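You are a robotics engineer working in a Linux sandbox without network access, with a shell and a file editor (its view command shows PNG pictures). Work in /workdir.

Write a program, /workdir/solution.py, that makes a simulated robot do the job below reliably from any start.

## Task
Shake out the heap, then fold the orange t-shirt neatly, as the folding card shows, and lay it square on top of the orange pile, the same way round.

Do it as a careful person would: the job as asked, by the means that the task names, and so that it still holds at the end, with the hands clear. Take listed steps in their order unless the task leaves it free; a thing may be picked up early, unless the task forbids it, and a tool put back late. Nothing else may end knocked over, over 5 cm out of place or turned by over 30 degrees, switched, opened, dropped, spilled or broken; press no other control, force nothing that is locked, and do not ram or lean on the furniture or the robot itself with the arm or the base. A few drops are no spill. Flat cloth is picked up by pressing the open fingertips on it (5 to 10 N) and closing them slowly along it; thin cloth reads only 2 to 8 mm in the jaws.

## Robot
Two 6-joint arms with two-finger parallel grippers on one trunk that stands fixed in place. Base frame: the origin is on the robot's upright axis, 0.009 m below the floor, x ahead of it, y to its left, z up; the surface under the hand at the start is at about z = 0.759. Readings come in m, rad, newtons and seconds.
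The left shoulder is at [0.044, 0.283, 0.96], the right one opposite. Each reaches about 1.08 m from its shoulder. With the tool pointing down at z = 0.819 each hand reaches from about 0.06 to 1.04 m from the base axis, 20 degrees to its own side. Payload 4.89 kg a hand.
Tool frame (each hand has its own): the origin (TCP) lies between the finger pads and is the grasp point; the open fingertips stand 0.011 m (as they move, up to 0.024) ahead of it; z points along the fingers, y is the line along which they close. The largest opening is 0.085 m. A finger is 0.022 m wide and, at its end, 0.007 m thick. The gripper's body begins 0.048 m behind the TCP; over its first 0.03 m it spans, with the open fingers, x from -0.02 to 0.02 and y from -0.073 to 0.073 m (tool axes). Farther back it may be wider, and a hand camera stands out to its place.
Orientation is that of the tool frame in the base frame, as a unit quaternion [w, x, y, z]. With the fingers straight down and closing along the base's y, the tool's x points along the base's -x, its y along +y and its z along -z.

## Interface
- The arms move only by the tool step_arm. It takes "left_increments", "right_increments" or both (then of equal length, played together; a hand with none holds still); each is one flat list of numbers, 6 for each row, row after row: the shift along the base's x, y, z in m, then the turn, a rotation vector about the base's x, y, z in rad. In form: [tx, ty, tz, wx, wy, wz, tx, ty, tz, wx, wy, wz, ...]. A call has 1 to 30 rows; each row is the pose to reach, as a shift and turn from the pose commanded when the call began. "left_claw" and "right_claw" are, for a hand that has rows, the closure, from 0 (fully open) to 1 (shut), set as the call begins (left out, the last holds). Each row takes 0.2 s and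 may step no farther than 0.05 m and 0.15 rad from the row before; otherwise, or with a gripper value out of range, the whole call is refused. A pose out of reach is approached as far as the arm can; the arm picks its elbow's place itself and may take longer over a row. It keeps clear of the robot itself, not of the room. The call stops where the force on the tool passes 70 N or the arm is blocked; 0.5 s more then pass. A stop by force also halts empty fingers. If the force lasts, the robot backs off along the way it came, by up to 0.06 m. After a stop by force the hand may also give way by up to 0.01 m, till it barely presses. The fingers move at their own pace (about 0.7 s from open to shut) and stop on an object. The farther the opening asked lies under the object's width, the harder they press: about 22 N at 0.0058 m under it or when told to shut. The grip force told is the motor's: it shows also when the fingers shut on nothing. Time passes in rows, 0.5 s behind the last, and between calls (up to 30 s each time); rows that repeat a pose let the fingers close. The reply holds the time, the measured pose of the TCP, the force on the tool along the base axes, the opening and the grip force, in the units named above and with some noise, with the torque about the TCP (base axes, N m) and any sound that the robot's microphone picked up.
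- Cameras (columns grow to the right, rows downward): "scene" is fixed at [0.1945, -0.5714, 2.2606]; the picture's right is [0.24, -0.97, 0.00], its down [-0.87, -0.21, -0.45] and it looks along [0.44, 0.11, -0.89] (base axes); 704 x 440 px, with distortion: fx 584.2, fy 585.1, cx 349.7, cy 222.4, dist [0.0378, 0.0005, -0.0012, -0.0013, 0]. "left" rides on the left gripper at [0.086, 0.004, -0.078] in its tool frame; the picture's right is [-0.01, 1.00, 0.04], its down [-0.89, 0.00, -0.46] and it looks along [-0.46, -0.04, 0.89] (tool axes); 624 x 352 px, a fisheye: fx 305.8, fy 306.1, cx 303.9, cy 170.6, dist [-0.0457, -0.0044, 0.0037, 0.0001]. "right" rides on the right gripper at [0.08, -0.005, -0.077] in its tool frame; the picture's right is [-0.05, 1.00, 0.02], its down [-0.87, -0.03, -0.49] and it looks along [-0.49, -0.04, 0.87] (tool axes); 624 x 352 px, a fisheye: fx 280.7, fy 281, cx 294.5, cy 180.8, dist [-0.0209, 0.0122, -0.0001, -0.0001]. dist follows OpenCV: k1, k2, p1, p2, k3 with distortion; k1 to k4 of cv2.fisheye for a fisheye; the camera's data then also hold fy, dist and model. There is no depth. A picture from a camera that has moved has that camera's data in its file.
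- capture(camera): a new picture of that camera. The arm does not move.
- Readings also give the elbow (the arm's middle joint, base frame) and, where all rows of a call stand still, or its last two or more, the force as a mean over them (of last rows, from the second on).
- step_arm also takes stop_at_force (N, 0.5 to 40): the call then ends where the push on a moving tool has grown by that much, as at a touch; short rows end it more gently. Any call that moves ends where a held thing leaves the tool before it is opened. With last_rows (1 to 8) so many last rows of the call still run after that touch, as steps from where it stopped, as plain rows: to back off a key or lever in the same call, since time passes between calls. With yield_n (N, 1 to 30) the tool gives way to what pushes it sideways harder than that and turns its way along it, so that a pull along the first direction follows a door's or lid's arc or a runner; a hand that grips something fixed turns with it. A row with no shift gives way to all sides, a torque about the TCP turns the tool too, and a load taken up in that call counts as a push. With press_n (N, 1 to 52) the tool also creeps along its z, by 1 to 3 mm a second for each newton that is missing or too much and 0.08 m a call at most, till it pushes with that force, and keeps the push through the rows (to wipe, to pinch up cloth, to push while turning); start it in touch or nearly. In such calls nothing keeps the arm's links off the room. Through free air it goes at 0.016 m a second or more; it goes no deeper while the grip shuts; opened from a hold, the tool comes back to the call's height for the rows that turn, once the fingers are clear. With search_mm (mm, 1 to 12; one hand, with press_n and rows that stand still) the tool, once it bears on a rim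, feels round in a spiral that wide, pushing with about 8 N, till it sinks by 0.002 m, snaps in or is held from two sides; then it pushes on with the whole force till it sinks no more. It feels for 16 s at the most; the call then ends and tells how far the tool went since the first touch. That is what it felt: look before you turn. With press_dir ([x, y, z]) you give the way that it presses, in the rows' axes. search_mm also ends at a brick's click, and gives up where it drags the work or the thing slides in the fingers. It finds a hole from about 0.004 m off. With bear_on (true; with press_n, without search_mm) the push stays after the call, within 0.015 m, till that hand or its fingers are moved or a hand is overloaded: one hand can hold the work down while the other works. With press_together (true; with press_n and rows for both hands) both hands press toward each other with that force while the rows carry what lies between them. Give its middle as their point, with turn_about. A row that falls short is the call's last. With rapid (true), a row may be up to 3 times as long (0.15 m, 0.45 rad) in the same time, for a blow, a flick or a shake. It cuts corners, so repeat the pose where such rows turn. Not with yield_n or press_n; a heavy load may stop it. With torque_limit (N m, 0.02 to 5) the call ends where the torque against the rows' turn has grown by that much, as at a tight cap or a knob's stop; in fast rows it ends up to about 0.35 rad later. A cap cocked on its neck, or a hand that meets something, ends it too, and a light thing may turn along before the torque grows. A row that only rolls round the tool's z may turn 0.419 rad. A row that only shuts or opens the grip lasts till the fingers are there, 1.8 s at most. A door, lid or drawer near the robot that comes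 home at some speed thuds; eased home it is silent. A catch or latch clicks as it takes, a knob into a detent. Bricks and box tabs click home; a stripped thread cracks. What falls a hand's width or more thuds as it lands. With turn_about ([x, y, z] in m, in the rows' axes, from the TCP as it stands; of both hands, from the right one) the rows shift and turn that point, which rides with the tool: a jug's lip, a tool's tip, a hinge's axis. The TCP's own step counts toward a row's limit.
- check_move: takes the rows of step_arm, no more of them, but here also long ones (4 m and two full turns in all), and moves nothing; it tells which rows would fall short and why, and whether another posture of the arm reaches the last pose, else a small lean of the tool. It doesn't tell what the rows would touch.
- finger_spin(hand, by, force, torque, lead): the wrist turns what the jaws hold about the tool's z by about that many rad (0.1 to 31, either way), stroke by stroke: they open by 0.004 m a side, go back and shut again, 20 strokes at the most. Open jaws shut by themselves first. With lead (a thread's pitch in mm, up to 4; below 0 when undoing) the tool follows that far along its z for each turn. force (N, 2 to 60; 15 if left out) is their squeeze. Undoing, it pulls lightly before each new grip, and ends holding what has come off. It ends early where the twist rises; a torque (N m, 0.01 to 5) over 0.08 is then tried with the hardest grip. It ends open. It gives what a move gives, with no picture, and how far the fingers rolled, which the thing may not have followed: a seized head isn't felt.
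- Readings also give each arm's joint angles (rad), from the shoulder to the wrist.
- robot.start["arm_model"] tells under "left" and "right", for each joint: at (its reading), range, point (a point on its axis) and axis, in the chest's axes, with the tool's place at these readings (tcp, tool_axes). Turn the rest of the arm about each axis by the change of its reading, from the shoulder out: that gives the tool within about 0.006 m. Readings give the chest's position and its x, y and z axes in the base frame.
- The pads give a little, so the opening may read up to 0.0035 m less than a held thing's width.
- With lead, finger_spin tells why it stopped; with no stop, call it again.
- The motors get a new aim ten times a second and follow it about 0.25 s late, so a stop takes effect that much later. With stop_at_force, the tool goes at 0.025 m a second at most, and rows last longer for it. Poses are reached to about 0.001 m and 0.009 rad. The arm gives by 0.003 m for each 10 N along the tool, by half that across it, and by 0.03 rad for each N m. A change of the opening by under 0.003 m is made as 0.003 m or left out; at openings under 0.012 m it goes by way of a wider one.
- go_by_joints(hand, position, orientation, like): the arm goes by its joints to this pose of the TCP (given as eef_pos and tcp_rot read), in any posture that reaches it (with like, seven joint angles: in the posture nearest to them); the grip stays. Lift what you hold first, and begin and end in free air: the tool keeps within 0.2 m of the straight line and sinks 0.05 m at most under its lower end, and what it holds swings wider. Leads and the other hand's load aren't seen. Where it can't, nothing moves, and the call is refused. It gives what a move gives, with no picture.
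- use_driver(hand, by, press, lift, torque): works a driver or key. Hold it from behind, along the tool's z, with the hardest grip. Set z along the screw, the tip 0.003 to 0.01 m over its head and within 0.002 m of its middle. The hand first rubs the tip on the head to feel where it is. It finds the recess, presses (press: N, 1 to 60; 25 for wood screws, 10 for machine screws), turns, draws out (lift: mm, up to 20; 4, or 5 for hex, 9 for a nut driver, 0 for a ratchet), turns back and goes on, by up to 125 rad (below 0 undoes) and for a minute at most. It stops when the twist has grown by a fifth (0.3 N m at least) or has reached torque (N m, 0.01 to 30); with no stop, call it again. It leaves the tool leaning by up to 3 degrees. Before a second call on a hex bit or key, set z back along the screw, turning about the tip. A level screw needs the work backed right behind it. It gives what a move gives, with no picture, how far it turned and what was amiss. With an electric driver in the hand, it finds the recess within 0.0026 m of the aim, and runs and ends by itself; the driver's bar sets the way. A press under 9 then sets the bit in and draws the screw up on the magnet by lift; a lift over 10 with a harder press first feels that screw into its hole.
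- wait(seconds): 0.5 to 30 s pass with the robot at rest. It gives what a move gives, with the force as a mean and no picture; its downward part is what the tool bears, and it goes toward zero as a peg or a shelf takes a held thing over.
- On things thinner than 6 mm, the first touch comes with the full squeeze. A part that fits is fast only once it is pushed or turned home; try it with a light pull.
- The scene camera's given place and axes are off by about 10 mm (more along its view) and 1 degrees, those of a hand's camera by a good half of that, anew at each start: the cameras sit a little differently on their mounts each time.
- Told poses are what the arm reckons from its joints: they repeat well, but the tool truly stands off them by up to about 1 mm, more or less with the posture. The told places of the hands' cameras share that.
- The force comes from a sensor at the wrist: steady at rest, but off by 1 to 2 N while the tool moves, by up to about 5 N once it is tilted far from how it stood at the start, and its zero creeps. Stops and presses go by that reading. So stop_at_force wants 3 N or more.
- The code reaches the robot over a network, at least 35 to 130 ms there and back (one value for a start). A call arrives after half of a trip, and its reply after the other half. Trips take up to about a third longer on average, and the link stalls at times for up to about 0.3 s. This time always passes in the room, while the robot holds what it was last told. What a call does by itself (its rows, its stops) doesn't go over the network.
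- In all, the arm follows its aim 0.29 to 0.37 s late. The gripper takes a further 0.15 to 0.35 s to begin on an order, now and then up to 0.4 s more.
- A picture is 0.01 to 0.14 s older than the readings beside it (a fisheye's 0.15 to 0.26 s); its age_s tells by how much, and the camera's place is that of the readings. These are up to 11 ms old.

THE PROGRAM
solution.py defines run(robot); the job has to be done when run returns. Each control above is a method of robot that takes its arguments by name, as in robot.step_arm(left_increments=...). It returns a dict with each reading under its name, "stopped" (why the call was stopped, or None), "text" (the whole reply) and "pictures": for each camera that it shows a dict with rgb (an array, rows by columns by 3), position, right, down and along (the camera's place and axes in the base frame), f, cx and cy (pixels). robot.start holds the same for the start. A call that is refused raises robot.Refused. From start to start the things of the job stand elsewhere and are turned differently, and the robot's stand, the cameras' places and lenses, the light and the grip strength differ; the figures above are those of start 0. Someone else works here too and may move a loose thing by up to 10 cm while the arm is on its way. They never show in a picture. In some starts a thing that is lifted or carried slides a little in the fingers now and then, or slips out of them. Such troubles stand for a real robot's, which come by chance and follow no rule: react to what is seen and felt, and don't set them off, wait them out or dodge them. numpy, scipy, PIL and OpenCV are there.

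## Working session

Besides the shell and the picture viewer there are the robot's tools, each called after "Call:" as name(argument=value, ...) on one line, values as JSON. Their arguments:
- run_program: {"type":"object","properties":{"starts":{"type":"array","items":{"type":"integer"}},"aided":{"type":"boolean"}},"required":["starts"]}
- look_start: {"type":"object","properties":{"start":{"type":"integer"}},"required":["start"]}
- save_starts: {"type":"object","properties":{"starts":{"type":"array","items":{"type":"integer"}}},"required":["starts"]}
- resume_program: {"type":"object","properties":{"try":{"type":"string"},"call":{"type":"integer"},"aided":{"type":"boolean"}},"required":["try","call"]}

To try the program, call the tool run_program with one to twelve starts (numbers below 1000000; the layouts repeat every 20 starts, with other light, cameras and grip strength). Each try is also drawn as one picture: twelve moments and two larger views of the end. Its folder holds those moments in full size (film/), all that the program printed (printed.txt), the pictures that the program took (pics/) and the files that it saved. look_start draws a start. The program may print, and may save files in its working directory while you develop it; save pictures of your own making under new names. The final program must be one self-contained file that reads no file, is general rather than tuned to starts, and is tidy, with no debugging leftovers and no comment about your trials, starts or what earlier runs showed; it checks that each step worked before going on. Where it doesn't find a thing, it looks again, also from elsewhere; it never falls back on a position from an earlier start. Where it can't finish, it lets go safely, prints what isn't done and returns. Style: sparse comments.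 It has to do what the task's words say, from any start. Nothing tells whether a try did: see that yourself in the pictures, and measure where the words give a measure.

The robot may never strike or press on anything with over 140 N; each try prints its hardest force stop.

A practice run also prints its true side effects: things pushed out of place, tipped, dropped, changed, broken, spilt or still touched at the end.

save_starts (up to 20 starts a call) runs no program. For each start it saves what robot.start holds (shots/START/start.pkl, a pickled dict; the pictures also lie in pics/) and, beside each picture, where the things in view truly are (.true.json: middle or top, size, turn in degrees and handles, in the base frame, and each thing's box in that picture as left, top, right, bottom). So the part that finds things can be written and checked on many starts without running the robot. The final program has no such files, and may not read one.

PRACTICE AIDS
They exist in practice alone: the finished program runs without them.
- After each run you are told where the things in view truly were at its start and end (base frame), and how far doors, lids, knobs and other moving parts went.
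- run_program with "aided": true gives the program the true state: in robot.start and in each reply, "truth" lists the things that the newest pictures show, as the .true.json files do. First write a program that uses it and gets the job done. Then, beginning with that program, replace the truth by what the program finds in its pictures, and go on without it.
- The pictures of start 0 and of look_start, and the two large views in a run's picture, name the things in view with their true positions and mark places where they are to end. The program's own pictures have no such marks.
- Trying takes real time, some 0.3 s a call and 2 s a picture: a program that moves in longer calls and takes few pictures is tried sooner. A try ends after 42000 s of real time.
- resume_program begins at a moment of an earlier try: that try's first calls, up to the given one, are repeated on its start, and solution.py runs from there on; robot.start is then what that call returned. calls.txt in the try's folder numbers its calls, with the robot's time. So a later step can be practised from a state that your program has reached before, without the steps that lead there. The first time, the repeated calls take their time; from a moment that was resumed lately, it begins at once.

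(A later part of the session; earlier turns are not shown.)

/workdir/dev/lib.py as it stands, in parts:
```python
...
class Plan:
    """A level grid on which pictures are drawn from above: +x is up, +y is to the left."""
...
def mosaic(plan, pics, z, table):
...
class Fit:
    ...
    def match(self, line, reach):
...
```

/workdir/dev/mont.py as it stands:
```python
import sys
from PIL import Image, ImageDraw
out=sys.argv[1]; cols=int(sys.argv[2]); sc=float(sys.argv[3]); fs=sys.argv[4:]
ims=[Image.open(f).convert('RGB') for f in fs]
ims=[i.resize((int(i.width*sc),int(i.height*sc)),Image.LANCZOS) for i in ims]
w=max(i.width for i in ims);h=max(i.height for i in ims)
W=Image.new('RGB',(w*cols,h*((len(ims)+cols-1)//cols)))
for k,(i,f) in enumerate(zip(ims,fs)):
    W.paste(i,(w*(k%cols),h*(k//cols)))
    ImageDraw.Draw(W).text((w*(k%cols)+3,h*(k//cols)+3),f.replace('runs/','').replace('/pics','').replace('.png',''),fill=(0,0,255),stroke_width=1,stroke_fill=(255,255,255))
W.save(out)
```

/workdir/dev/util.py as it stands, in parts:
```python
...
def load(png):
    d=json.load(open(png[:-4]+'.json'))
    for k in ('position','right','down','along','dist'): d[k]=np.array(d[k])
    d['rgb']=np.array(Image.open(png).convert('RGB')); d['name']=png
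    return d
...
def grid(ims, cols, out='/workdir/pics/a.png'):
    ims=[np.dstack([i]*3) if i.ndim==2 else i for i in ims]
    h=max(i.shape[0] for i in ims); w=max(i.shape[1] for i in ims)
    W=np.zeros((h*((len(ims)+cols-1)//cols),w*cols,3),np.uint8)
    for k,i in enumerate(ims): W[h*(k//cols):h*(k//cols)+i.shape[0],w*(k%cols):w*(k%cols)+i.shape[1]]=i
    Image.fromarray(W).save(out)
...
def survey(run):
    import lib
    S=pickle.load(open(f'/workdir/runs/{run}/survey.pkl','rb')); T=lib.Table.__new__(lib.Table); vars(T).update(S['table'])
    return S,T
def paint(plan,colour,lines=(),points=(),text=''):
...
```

```bash
cd /workdir/dev && cat > notes.py <<'E'
import sys,re
for f in sys.argv[1:]:
    out=[];last=0;real=0
    for l in open(f'/workdir/runs/{f}/notes.txt'):
        m=re.match(r'== (.*) real (\d+) sim ([\d.]+) L \[(.*?)\] ([\d.e-]+) \[(.*?)\] R \[(.*?)\] ([\d.e-]+) \[(.*?)\] ?(.*)',l)
        if not m:
            if re.match(r'[A-Z]{3}|layout|hem|strain|follow',l): out.append('['+re.sub(r'(\.\d{3})\d+',r'\1',l.strip().replace('np.float64',''))+']')
            continue
        n=m[1]; dt=float(m[3])-last; last=float(m[3]); real=m[2]
        F=lambda s:round(sum(float(x)**2 for x in s.split())**.5)
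        W=lambda s:'-' if float(s)>0.017 else '%.1f'%(float(s)*1000)
        ex=m[10] if m[10] and 'changed by as much' not in m[10] else ''
        if n.startswith('view'): out.append(n[5:].replace('area ','').replace('print ','p'))
        elif n.startswith('press'): out.append(f'F{F(m[6])}/{F(m[9])}')
        elif n.startswith(('shut','spread')) or ex:
            out.append(f"{n}({dt:.0f}s {W(m[5])}/{W(m[8])}){ex[:200]}")
    print(f,'real',real,' '.join(out)); print()
E
cat > views.py <<'E'
"""views.py cols px run[:pattern] ..."""
import sys,re
from util import *
from lib import *
cols,px=int(sys.argv[1]),int(sys.argv[2]); ims=[]
for a in sys.argv[3:]:
    run,_,pat=a.partition(':'); S,T=survey(run); n=0
    for f in sorted(glob.glob(f'/workdir/runs/{run}/v*.pkl')):
        name=os.path.basename(f)[:-4]
        if pat and not re.search(pat,name): continue
        V=pickle.load(open(f,'rb')); t=V['truth']
        small=re.search('packet|placed',name); r=0.17 if small else 0.27
        if 'placed' in name: c=S['pile'][:2]
        elif 'c' in V: c=V['c']
        else: q=np.array(t['corners'])[:,:2]; c=(q.min(0)+q.max(0))/2
        plan=Plan(c-r,c+r,2*r/px)
        col,seen=mosaic(plan,V['pics'],V['z'],T)
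        ims.append(paint(plan,col,V.get('lines',[]),(t['own_corners']+[t['neck']]) if t and not small else [],run[9:]+' '+name)); n+=1
    if os.environ.get('ROWS'): ims+=[ims[-1]*0]*(-n%cols)
grid(ims,cols)
E
python3 notes.py 009_start{20,21,27,32,34,23}; ROWS=1 python3 views.py 10 200 009_start{20,21,32,34,23}:'after_[lh][ie][fm]|half|side|packet|placed'
```

```text
009_start20 real 4558 [layout 0 {'w': 0.024, 'on': 0.005, 'lean': 0.6, 'T': 0}] v01_after_line 0.0287 p0 [hems []] [strain 0.083] F6/6 shut0(2s 1.9/1.5) F9/7 shut1(2s 2.3/3.4) spread 0.404(5s 2.3/3.0) v03_after_lift 0.0954 p1244 [hems [(0.7), (4.0), (307.8)]] [hem strain 0.003] F6/4 shut0(2s 1.5/1.5) F5/6 shut1(6s 2.7/4.6) spread 0.291(2s 2.7/4.2) v04_half0 0.0684 p0 [TRIAL 0 way 1 span 0.391] v05_half1 0.0699 p0 [TRIAL 1 way 1 span 0.39] v06_half2 0.0507 p0 [TRIAL 2 way 1 span 0.386] v07_half0 0.0696 p0 [TRIAL 0 way 1 span 0.39] v08_half1 0.0705 p0 [TRIAL 1 way 1 span 0.387] v10_after_hem 0.1451 p0 [FIT 0.006 0.003] F6/4 shut0(6s 1.5/3.0) F8/5 shut1(6s 3.0/3.0) v12_side-1 0.109 p0 [follow 0.002] F5/6 shut0(6s 4.2/1.5) F6/5 shut1(2s 4.2/2.7) v14_side1 0.0737 p0 [follow 0.002] [STRIP 0.437 0.168 0.006 1.000] F6/4 shut0(6s 1.5/5.7) F4/7 shut1(6s 4.2/5.7) v16_packet 0.0357 p0 [PACKET 0.206 0.171 0.006 1.009] F1/1 shut0(2s -/3.4) v20_placed None pNone

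009_start21 real 3697 [layout 1 {'w': 0.028, 'on': -0.005, 'lean': 0.6, 'T': 2}] v01_after_line 0.0296 p0 [hems []] [strain 0.035] F7/5 shut0(6s 2.0/4.7) spread 0.431(6s 2.0/2.3) v03_after_lift 0.0976 p1336 [hems [(0.4), (15.1), (312.2)]] [hem strain 0.000] F4/3 shut0(2s 1.6/2.3) F5/4 shut1(2s 2.0/2.3) spread 0.302(2s 2.0/2.3) v04_half0 0.0683 p0 [TRIAL 0 way 1 span 0.354] v05_half1 0.0739 p0 [TRIAL 1 way 1 span 0.342] v06_half2 0.0654 p0 [TRIAL 2 way 1 span 0.347] v07_half0 0.0755 p0 [TRIAL 0 way 1 span 0.342] v08_half1 0.0767 p0 [TRIAL 1 way 1 span 0.323] v10_after_hem 0.1428 p0 [FIT 0.009 0.003] F4/4 shut0(6s 2.3/3.1) v12_side-1 0.1073 p0 [follow 0.002] F4/4 shut0(6s 1.6/2.3) F4/5 shut1(2s 2.0/2.3) v14_side1 0.074 p0 [follow 0.002] [STRIP 0.438 0.169 0.005 0.993] F4/6 shut0(2s 2.7/2.3) v16_packet 0.0375 p0 [PACKET 0.218 0.168 0.007 1.017] F1/3 shut0(2s -/5.1) v20_placed None pNone

009_start27 real 626 [layout 7 {'w': 0.032, 'on': 0.005, 'lean': 0.6, 'T': 0}] v01_after_line 0.0295 p0 [hems []] [strain 0.319] F5/5 shut0(6s 5.8/5.0) spread 0.451(6s 3.2/3.2) released(4s -/-)["right hand out of reach, approached as far as the arm can: row 11 (row 11: the arm would meet the robot's body; short by 0.005 m and 0.035 rad)"] TRAVEL FAILED(2s -/-)["right hand out of reach, approached as far as the arm can: row 1 (row 1: the arm would meet the robot's body; short by 0.028 m and 0.105 rad)"]

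009_start32 real 3308 [layout 12 {'w': 0.036, 'on': -0.005, 'lean': 0.0, 'T': 0}] v01_after_line 0.031 p0 [hems []] [strain 0.038] F3/6 shut0(3s 4.0/4.0) spread 0.415(6s 4.0/4.0) v03_after_lift 0.0985 p1320 [hems [(0.3), (1.9), (11.5)]] [hem strain 0.002] F2/4 shut0(3s 2.9/2.9) spread 0.304(2s 2.9/2.9) v04_half0 0.0721 p0 [TRIAL 0 way 1 span 0.37] v05_half1 0.0739 p0 [TRIAL 1 way 1 span 0.358] v06_half2 0.0435 p0 [TRIAL 2 way 1 span 0.344] v07_half0 0.0743 p0 [TRIAL 0 way 1 span 0.349] v08_half1 0.0739 p0 [TRIAL 1 way 1 span 0.341] v10_after_hem 0.1439 p0 [FIT 0.007 0.004] F4/4 shut0(2s 2.9/2.9) v12_side-1 0.1076 p0 [follow 0.003] F3/4 shut0(6s 3.2/3.2) v14_side1 0.0741 p0 [follow 0.002] [STRIP 0.425 0.174 0.006 0.996] F1/5 shut0(2s 2.0/2.9) v16_packet 0.0366 p0 [PACKET 0.207 0.175 0.005 1.007] F1/1 shut0(6s -/4.4) v20_placed None pNone

009_start34 real 4150 [layout 14 {'w': 0.024, 'on': 0.005, 'lean': 0.0, 'T': 2}] v01_after_line 0.0296 p0 [hems []] [strain 0.043] F6/5 shut0(2s 2.4/1.6) F6/7 shut1(3s 2.4/4.1) spread 0.422(6s 2.4/4.1) v03_after_lift 0.0987 p1324 [hems [(0.2), (10.3), (326.9)]] [hem strain 0.008] F5/5 shut0(1s 2.7/1.9) F5/7 shut1(2s 2.7/3.2) spread 0.300(2s 2.7/3.2) v04_half0 0.0686 p18 [TRIAL 0 way 1 span 0.372] v05_half1 0.0754 p0 [TRIAL 1 way 1 span 0.359] v06_half2 0.0637 p0 [TRIAL 2 way 1 span 0.356] v07_half0 0.0756 p0 [TRIAL 0 way 1 span 0.37] v08_half1 0.0762 p0 [TRIAL 1 way 1 span 0.372] v10_after_hem 0.1397 p0 [FIT 0.007 0.004] F5/4 shut0(2s 1.6/2.4) F5/7 shut1(6s 5.1/2.4) v12_side-1 0.1004 p0 [follow 0.004] F6/5 shut0(6s 3.2/3.2) v14_side1 0.0671 p0 [follow 0.006] [STRIP 0.401 0.172 0.011 0.970] F4/3 shut0(1s 4.9/5.1) v16_packet 0.0378 p0 [PACKET 0.211 0.178 0.010 1.003] F1/3 shut0(2s -/5.9) v20_placed None pNone

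009_start23 real 3738 [layout 3 {'w': 0.018, 'on': 0.005, 'lean': 0.6, 'T': 1}] v01_after_line 0.03 p4 [hems []] [strain 0.028] F8/5 shut0(6s 2.5/2.0) spread 0.468(7s 2.5/2.0) v03_after_lift 0.1067 p2204 [hems [(0.2), (10.1), (12.2)]] [hem strain 0.002] F5/5 shut0(6s 0.0/2.0) F6/6 shut1(3s 2.0/2.0) spread 0.319(2s 2.0/2.0) v04_half0 0.0669 p0 [TRIAL 0 way 1 span 0.373] v05_half1 0.068 p0 [TRIAL 1 way 1 span 0.329] v06_half2 0.06 p9 [TRIAL 2 way 1 span 0.339] v07_half0 0.0714 p18 [TRIAL 0 way 1 span 0.363] v08_half1 0.0719 p0 [TRIAL 1 way 1 span 0.358] v10_after_hem 0.1397 p0 [FIT 0.011 0.003] F6/8 shut0(6s 2.5/0.0) F7/9 shut1(3s 2.5/2.0) v12_side-1 0.1047 p0 [follow 0.002] F4/4 shut0(6s 2.0/2.5) v14_side1 0.0802 p0 [follow 0.002] [STRIP 0.445 0.182 0.007 0.987] F5/5 shut0(6s 0.0/2.0) F6/5 shut1(2s 2.5/2.0) v16_packet 0.039 p0 [PACKET 0.211 0.185 0.006 0.990] F1/5 shut0(6s -/3.1) v20_placed None pNone
```

View /workdir/pics/a.png

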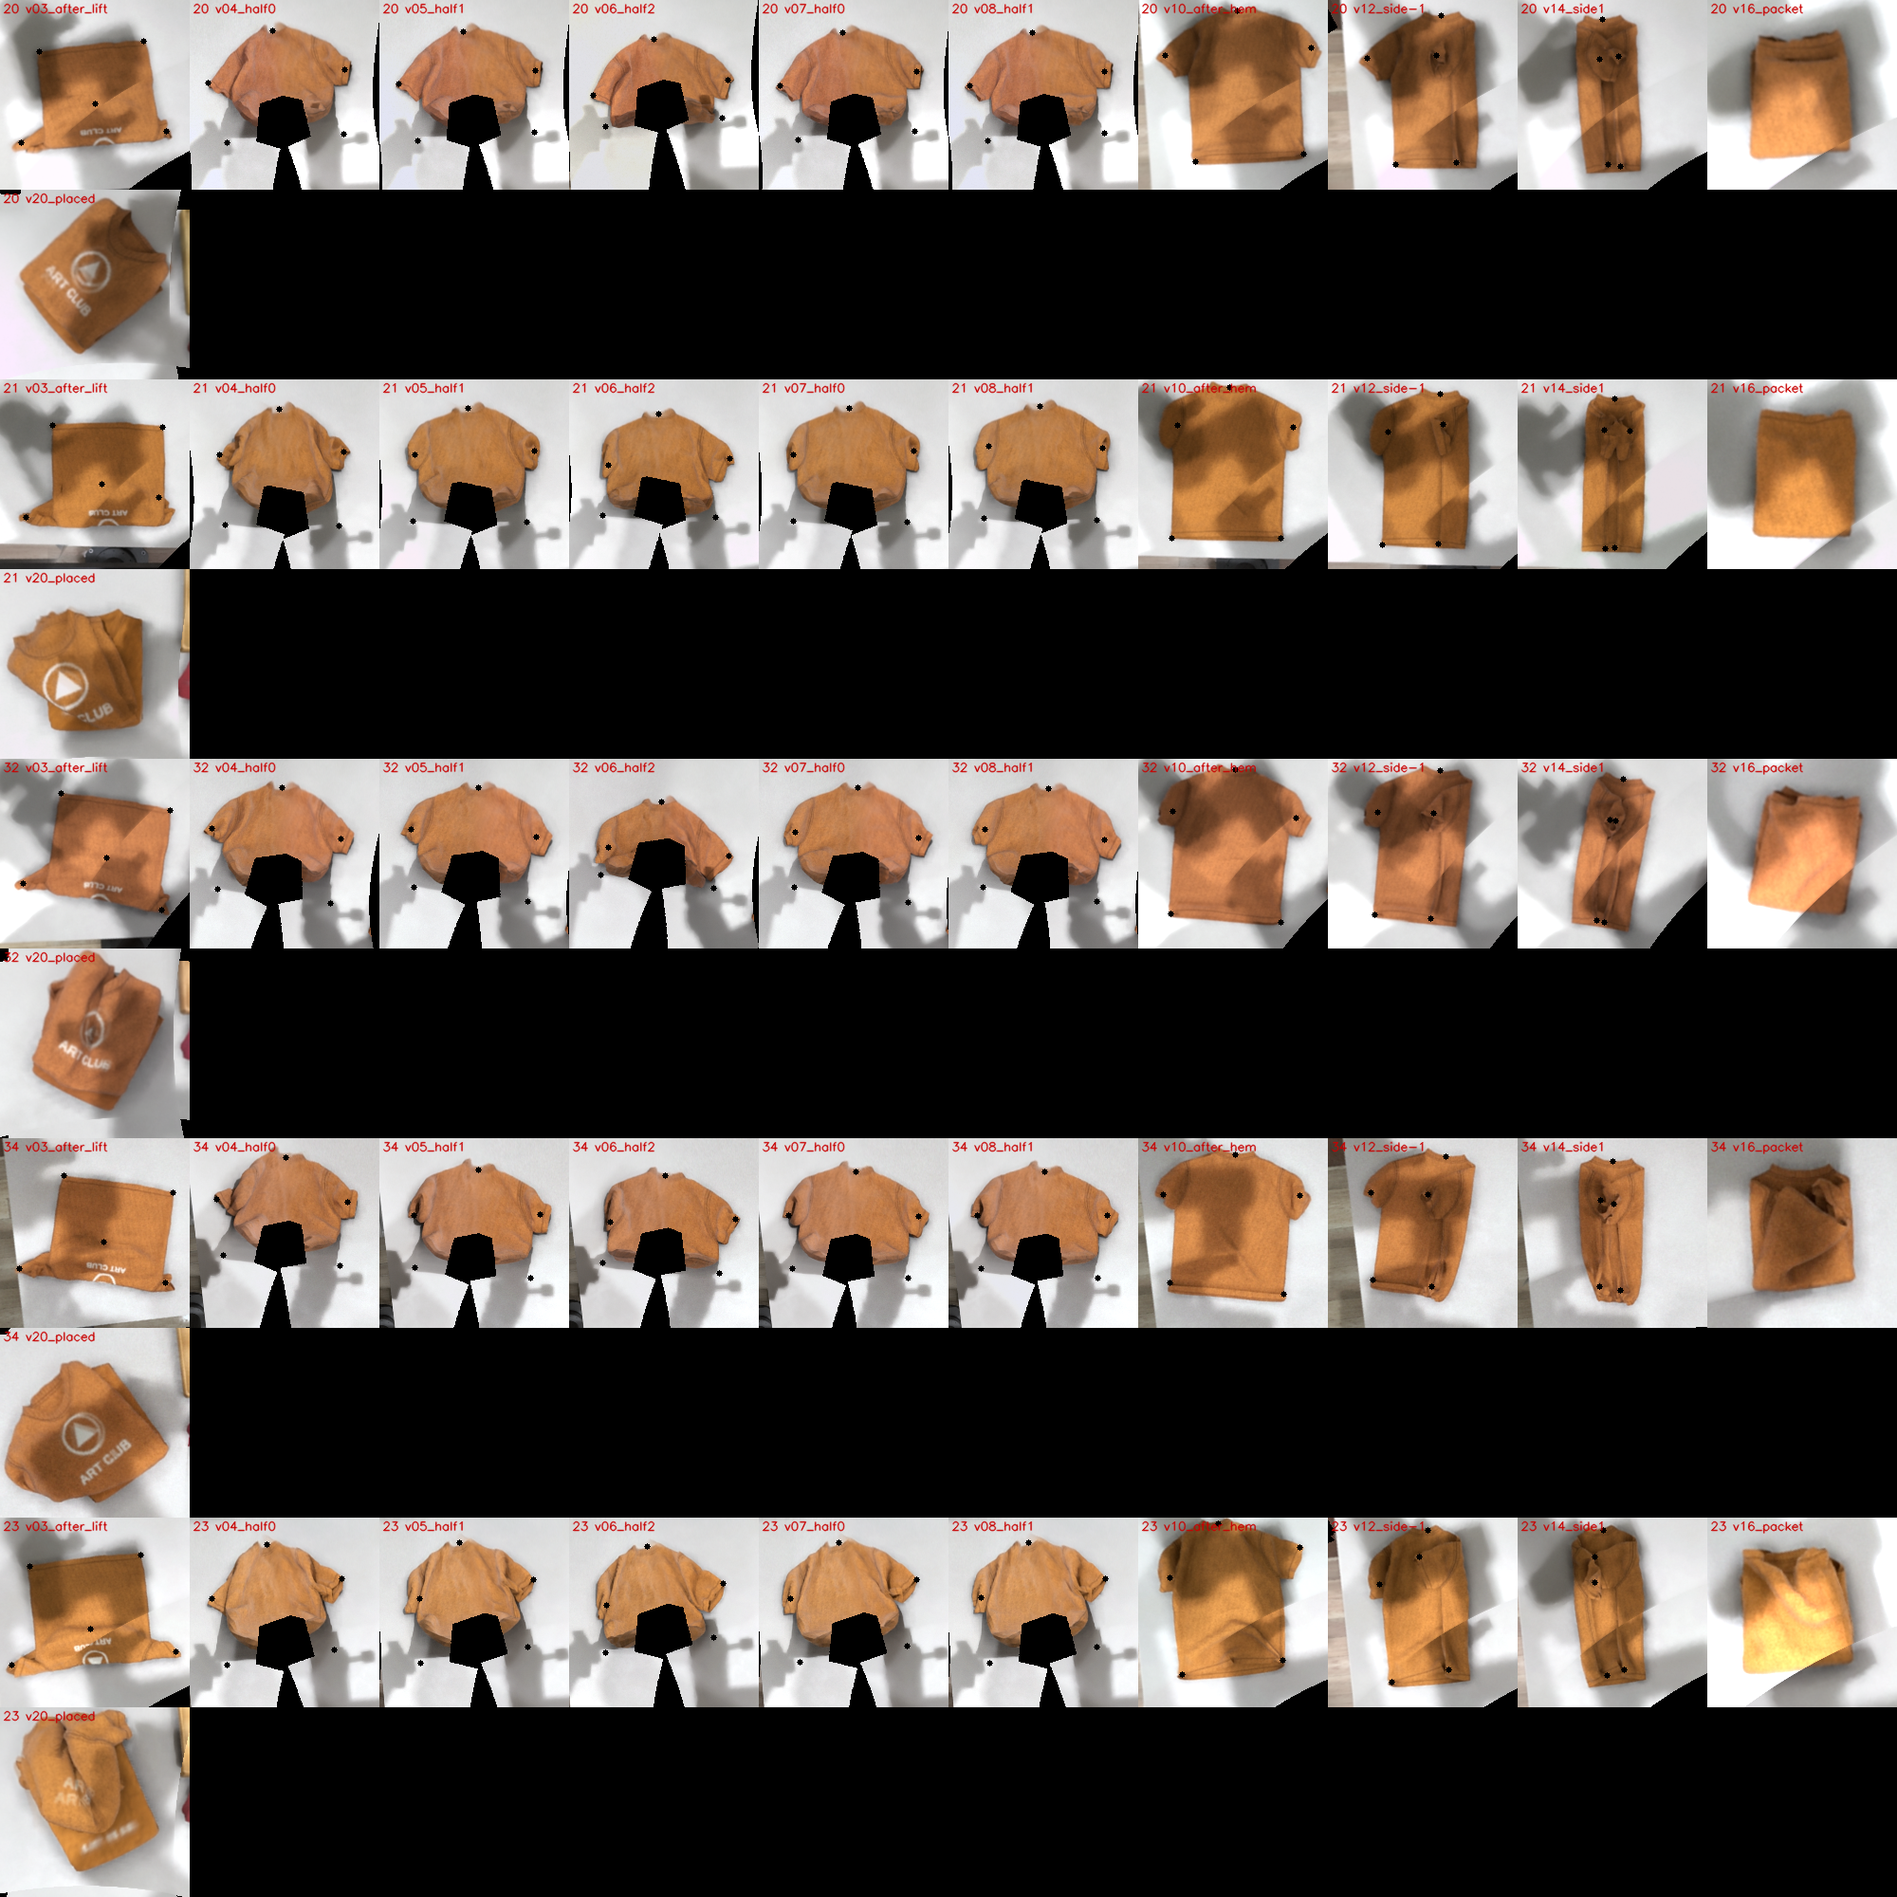

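```bash
cd /workdir && python3 dev/mont.py pics/b.png 3 0.85 runs/009_start{20,32,23,21}/v{17_hang_left,19_stack_held_right,21_side_right}.jpg; cd dev; python3 views.py 4 400 009_start{20,21}:'after_hem|side|packet'; grep -A8 "^stack" ../runs/009_start20/notes.txt | cut -c1-150; tail -12 ../runs/009_start20/notes.txt | cut -c1-200; tail -12 ../runs/009_start27/notes.txt | head -1;  grep -B3 "TRAVEL" ../runs/009_start27/notes.txt | cut -c1-200; grep "== laid" ../runs/009_start27/notes.txt; grep pile ../runs/009_start27/notes.txt
```

```text
stack 0.0954172608249632 [[ 0.647 -0.119  0.76  -1.525  0.     0.   ]
 [ 0.768 -0.114  0.89  -1.525  0.     0.   ]
 [ 0.785 -0.113  1.01  -1.525  0.     0.   ]
 [ 0.727 -0.672  1.01   0.691  0.     0.   ]
 [ 0.724 -0.668  0.97   0.691  0.     0.   ]
 [ 0.629 -0.554  0.852  0.691  0.191 -0.231]
 [ 0.597 -0.515  0.813  0.691  0.382 -0.463]]
== press real 4014 sim 281.4 L [0.419 0.308 0.999] 0.0452 [0.6 0.  0.6] R [ 0.646 -0.12   0.769] 0.0452 [-0.4  0.1  1.1] 
     own [[0.838, -0.127, 0.768], [0.827, -0.105, 0.764], [0.733, -0.151, 0.774], [0.719, -0.097, 0.766]] neck [0.827, -0.106, 0.761] open 0.24 top 0.
== press real 4014 sim 281.4 L [0.419 0.308 0.999] 0.0452 [0.6 0.  0.6] R [ 0.646 -0.12   0.769] 0.0452 [-0.4  0.1  1.1] 
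     own [[0.838, -0.127, 0.768], [0.827, -0.105, 0.764], [0.733, -0.151, 0.774], [0.719, -0.097, 0.766]] neck [0.827, -0.106, 0.761] open 0.24 top 0.803
== shut0 real 4077 sim 283.9 L [0.419 0.308 0.999] 0.0452 [ 0.3 -0.1  0.6] R [ 0.646 -0.12   0.767] 0.0034 [-1.3 -0.1  6.6] 
     own [[0.83, -0.129, 0.767], [0.821, -0.109, 0.764], [0.729, -0.151, 0.773], [0.717, -0.097, 0.766]] neck [0.827, -0.107, 0.761] open 0.24 top 0.808
== up real 4143 sim 286.9 L [0.419 0.308 0.999] 0.0452 [0.3 0.3 0.1] R [ 0.785 -0.113  1.01 ] 0.0034 [ 0.5  0.5 -0.8] 
     own [[0.811, -0.152, 0.821], [0.803, -0.104, 0.832], [0.786, -0.147, 0.915], [0.78, -0.09, 0.91]] neck [0.764, -0.102, 0.8] open 0.1 top 1.03
== laid real 4498 sim 300.6 L [0.419 0.307 0.999] 0.0452 [ 0.  -0.8 -0.4] R [ 0.597 -0.516  0.823] 0.003 [ 0.5 -0.4  0.8] 
     own [[0.731, -0.625, 0.807], [0.692, -0.648, 0.817], [0.683, -0.564, 0.814], [0.64, -0.619, 0.83]] neck [0.722, -0.662, 0.796] open 0.25 top 0.851
== released real 4552 sim 303.6 L [0.419 0.307 0.999] 0.0452 [-0.2 -0.6  0.5] R [ 0.569 -0.48   0.952] 0.022 [0.4 0.2 0.4] 
     own [[0.733, -0.626, 0.806], [0.693, -0.651, 0.815], [0.684, -0.566, 0.815], [0.642, -0.622, 0.831]] neck [0.724, -0.663, 0.795] open 0.26 top 0.843
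== view v20_placed area None print None real 4558 sim 309.0 L [0.419 0.307 0.999] 0.0851 [ 0.  -0.4  0.3] R [ 0.657 -0.586  1.063] 0.0851 [0.3 0.2 0.1] 
     own [[0.733, -0.626, 0.806], [0.693, -0.651, 0.815], [0.684, -0.566, 0.815], [0.642, -0.622, 0.831]] neck [0.724, -0.663, 0.795] open 0.26 top 0.843
  File "solution.py", line 1205, in run
     own [[0.588, -0.388, 0.748], [0.593, -0.092, 0.753], [0.341, 0.005, 0.762], [0.326, -0.435, 0.756]] neck [0.423, -0.232, 0.743] open 0.64 top 0.787
== released real 625 sim 77.1 L [0.298 0.012 0.885] 0.022 [-1.4 -1.5  0.3] R [ 0.281 -0.44   0.872] 0.0223 [-1.3  0.5 -0.3] ["right hand out of reach, approached as far as the arm can: row 11 (row 11:
     own [[0.579, -0.389, 0.746], [0.598, -0.088, 0.753], [0.348, 0.011, 0.754], [0.309, -0.432, 0.749]] neck [0.424, -0.223, 0.742] open 0.66 top 0.779
== TRAVEL FAILED real 626 sim 79.0 L [0.313 0.042 0.9  ] 0.0853 [-0.6 -1.4  0.6] R [ 0.282 -0.436  0.879] 0.0853 [ 0.  -0.2 -1. ] ["right hand out of reach, approached as far as the arm can: row 1 (ro
== laid real 574 sim 73.1 L [0.343 0.01  0.76 ] 0.0032 [-1.  -1.8  0.5] R [ 0.326 -0.442  0.751] 0.0032 [ 0.8  1.3 -0.2] 
pile [ 0.492 -0.747] 0.5351810639919854 0.2092222530461382 0.17590052092300568 0.03469188111169397 0.00037520306861959515 beds [(np.float64(0.7194133231835255), array([ 0.315, -0.215]), np.float64(-0.03490658503988659)), (np.float64(0.8077500745044123), array([ 0.734, -0.23 ]), np.float64(3.1066860685499065))]
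```

View /workdir/pics/b.png

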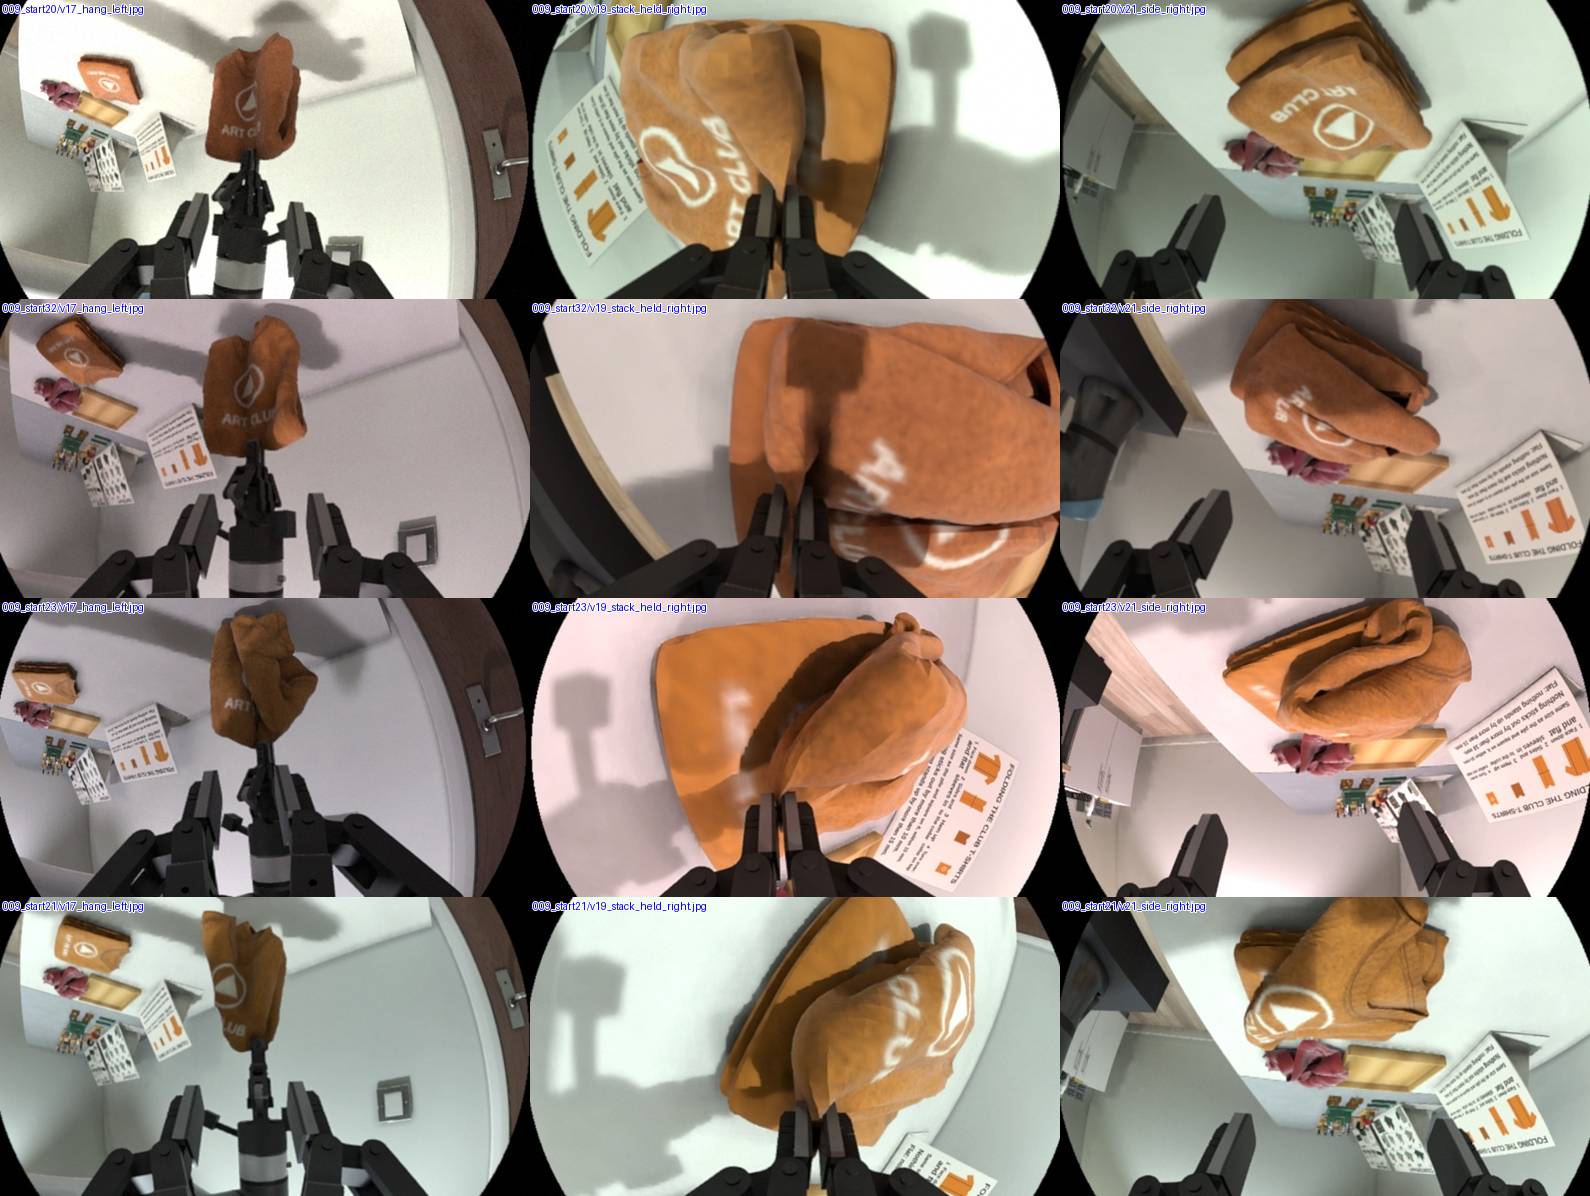

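View /workdir/pics/a.png

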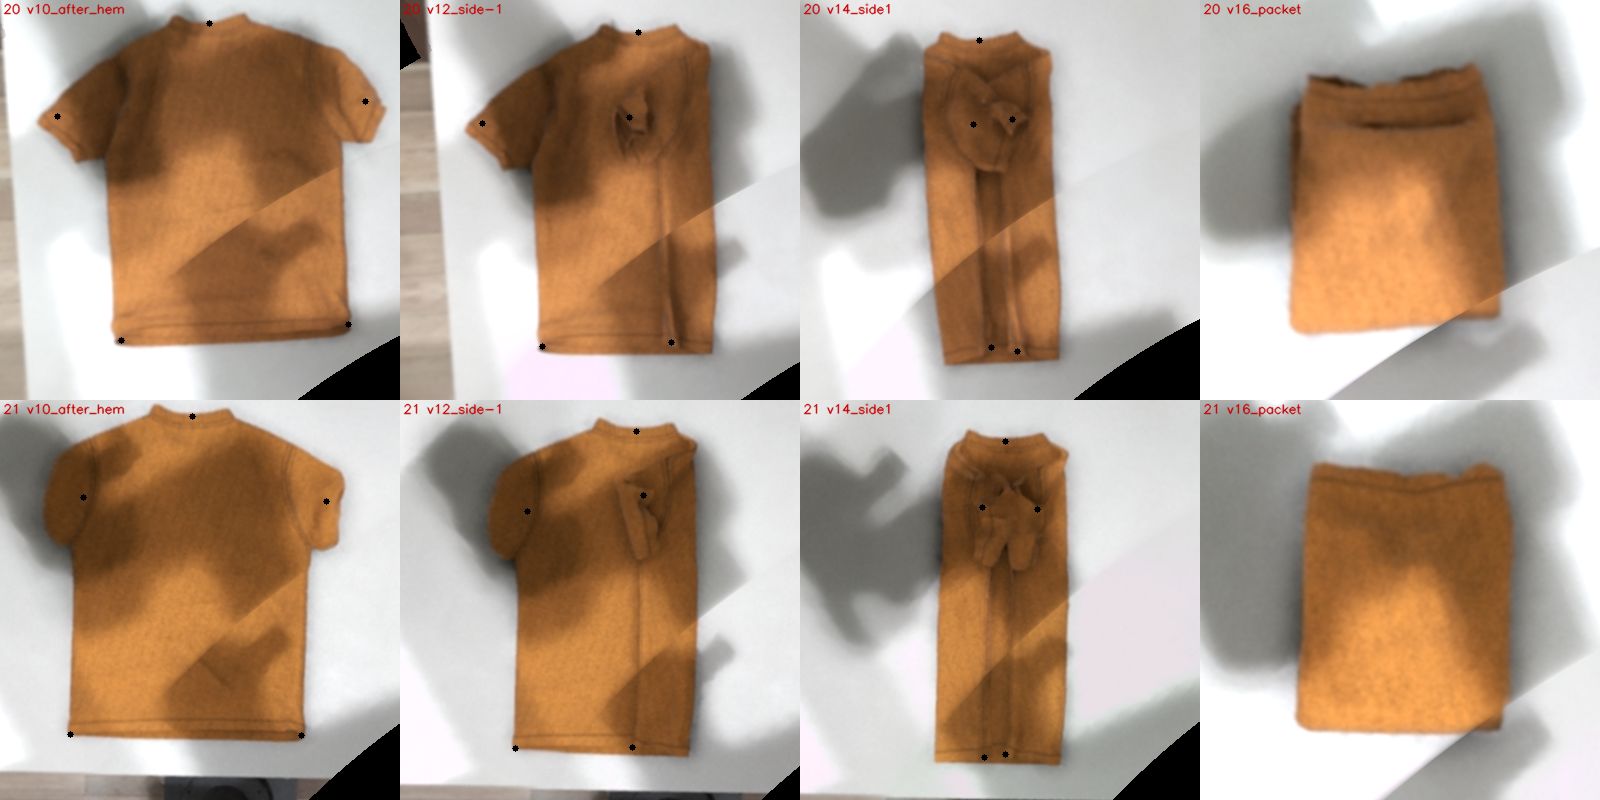

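```bash
cd /workdir/dev && python3 - <<'E'
from util import *
import re
for s in (20,21,32,34,23):
    run=f'009_start{s}'; S,T=survey(run); o=[]
    for f in sorted(glob.glob(f'/workdir/runs/{run}/v*.pkl')):
        n=os.path.basename(f)[4:-4]
        if re.search('hem|side|packet|placed',n):
            t=pickle.load(open(f,'rb'))['truth']; z=T.z+(0.038 if n=='placed' else 0)
            o.append(f"{n} {1000*(t['centre'][2]-z):.0f}/{1000*(t['top_z']-z):.0f}")
    print(s,*o,sep=' | ')
E
cd /workdir; python3 dev/mont.py pics/b.png 4 0.7 runs/009_start{20,21}/v{02_wide,09_hem,11_side-1,13_side1,15_hemfold}_held_{left,right}.jpg; tail -22 runs/009_start21/calls.txt | tr '\n' ';'; grep v16 runs/009_start21/notes.txt | cut -c1-90
```

```text
20 | after_hem 4/31 | side-1 6/31 | side1 8/37 | packet 14/43 | placed 19/45
21 | after_hem 3/25 | side-1 5/29 | side1 7/33 | packet 13/36 | placed 12/46
32 | after_hem 4/29 | side-1 6/31 | side1 8/52 | packet 14/44 | placed 20/54
34 | after_hem 4/33 | side-1 6/40 | side1 9/50 | packet 15/59 | placed 7/37
23 | after_hem 5/29 | side-1 7/38 | side1 9/51 | packet 16/51 | placed 16/70
129 235.1 s step_arm;130 238.4 s step_arm;131 240.9 s step_arm;132 241.0 s capture;133 241.0 s capture;134 241.1 s capture;135 243.6 s step_arm;136 247.2 s step_arm;137 247.3 s capture;138 247.4 s capture;139 252.5 s step_arm;140 252.6 s capture;141 252.6 s capture;142 255.3 s step_arm;143 257.7 s step_arm;144 257.7 s capture;145 260.6 s step_arm;146 260.7 s capture;147 265.6 s step_arm;148 266.5 s step_arm;149 266.6 s capture;150 266.7 s capture;== view v16_packet area 0.0375 print 0 real 3099 sim 227.3 L [0.419 0.405 1.   ] 0.085 [ 0
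```

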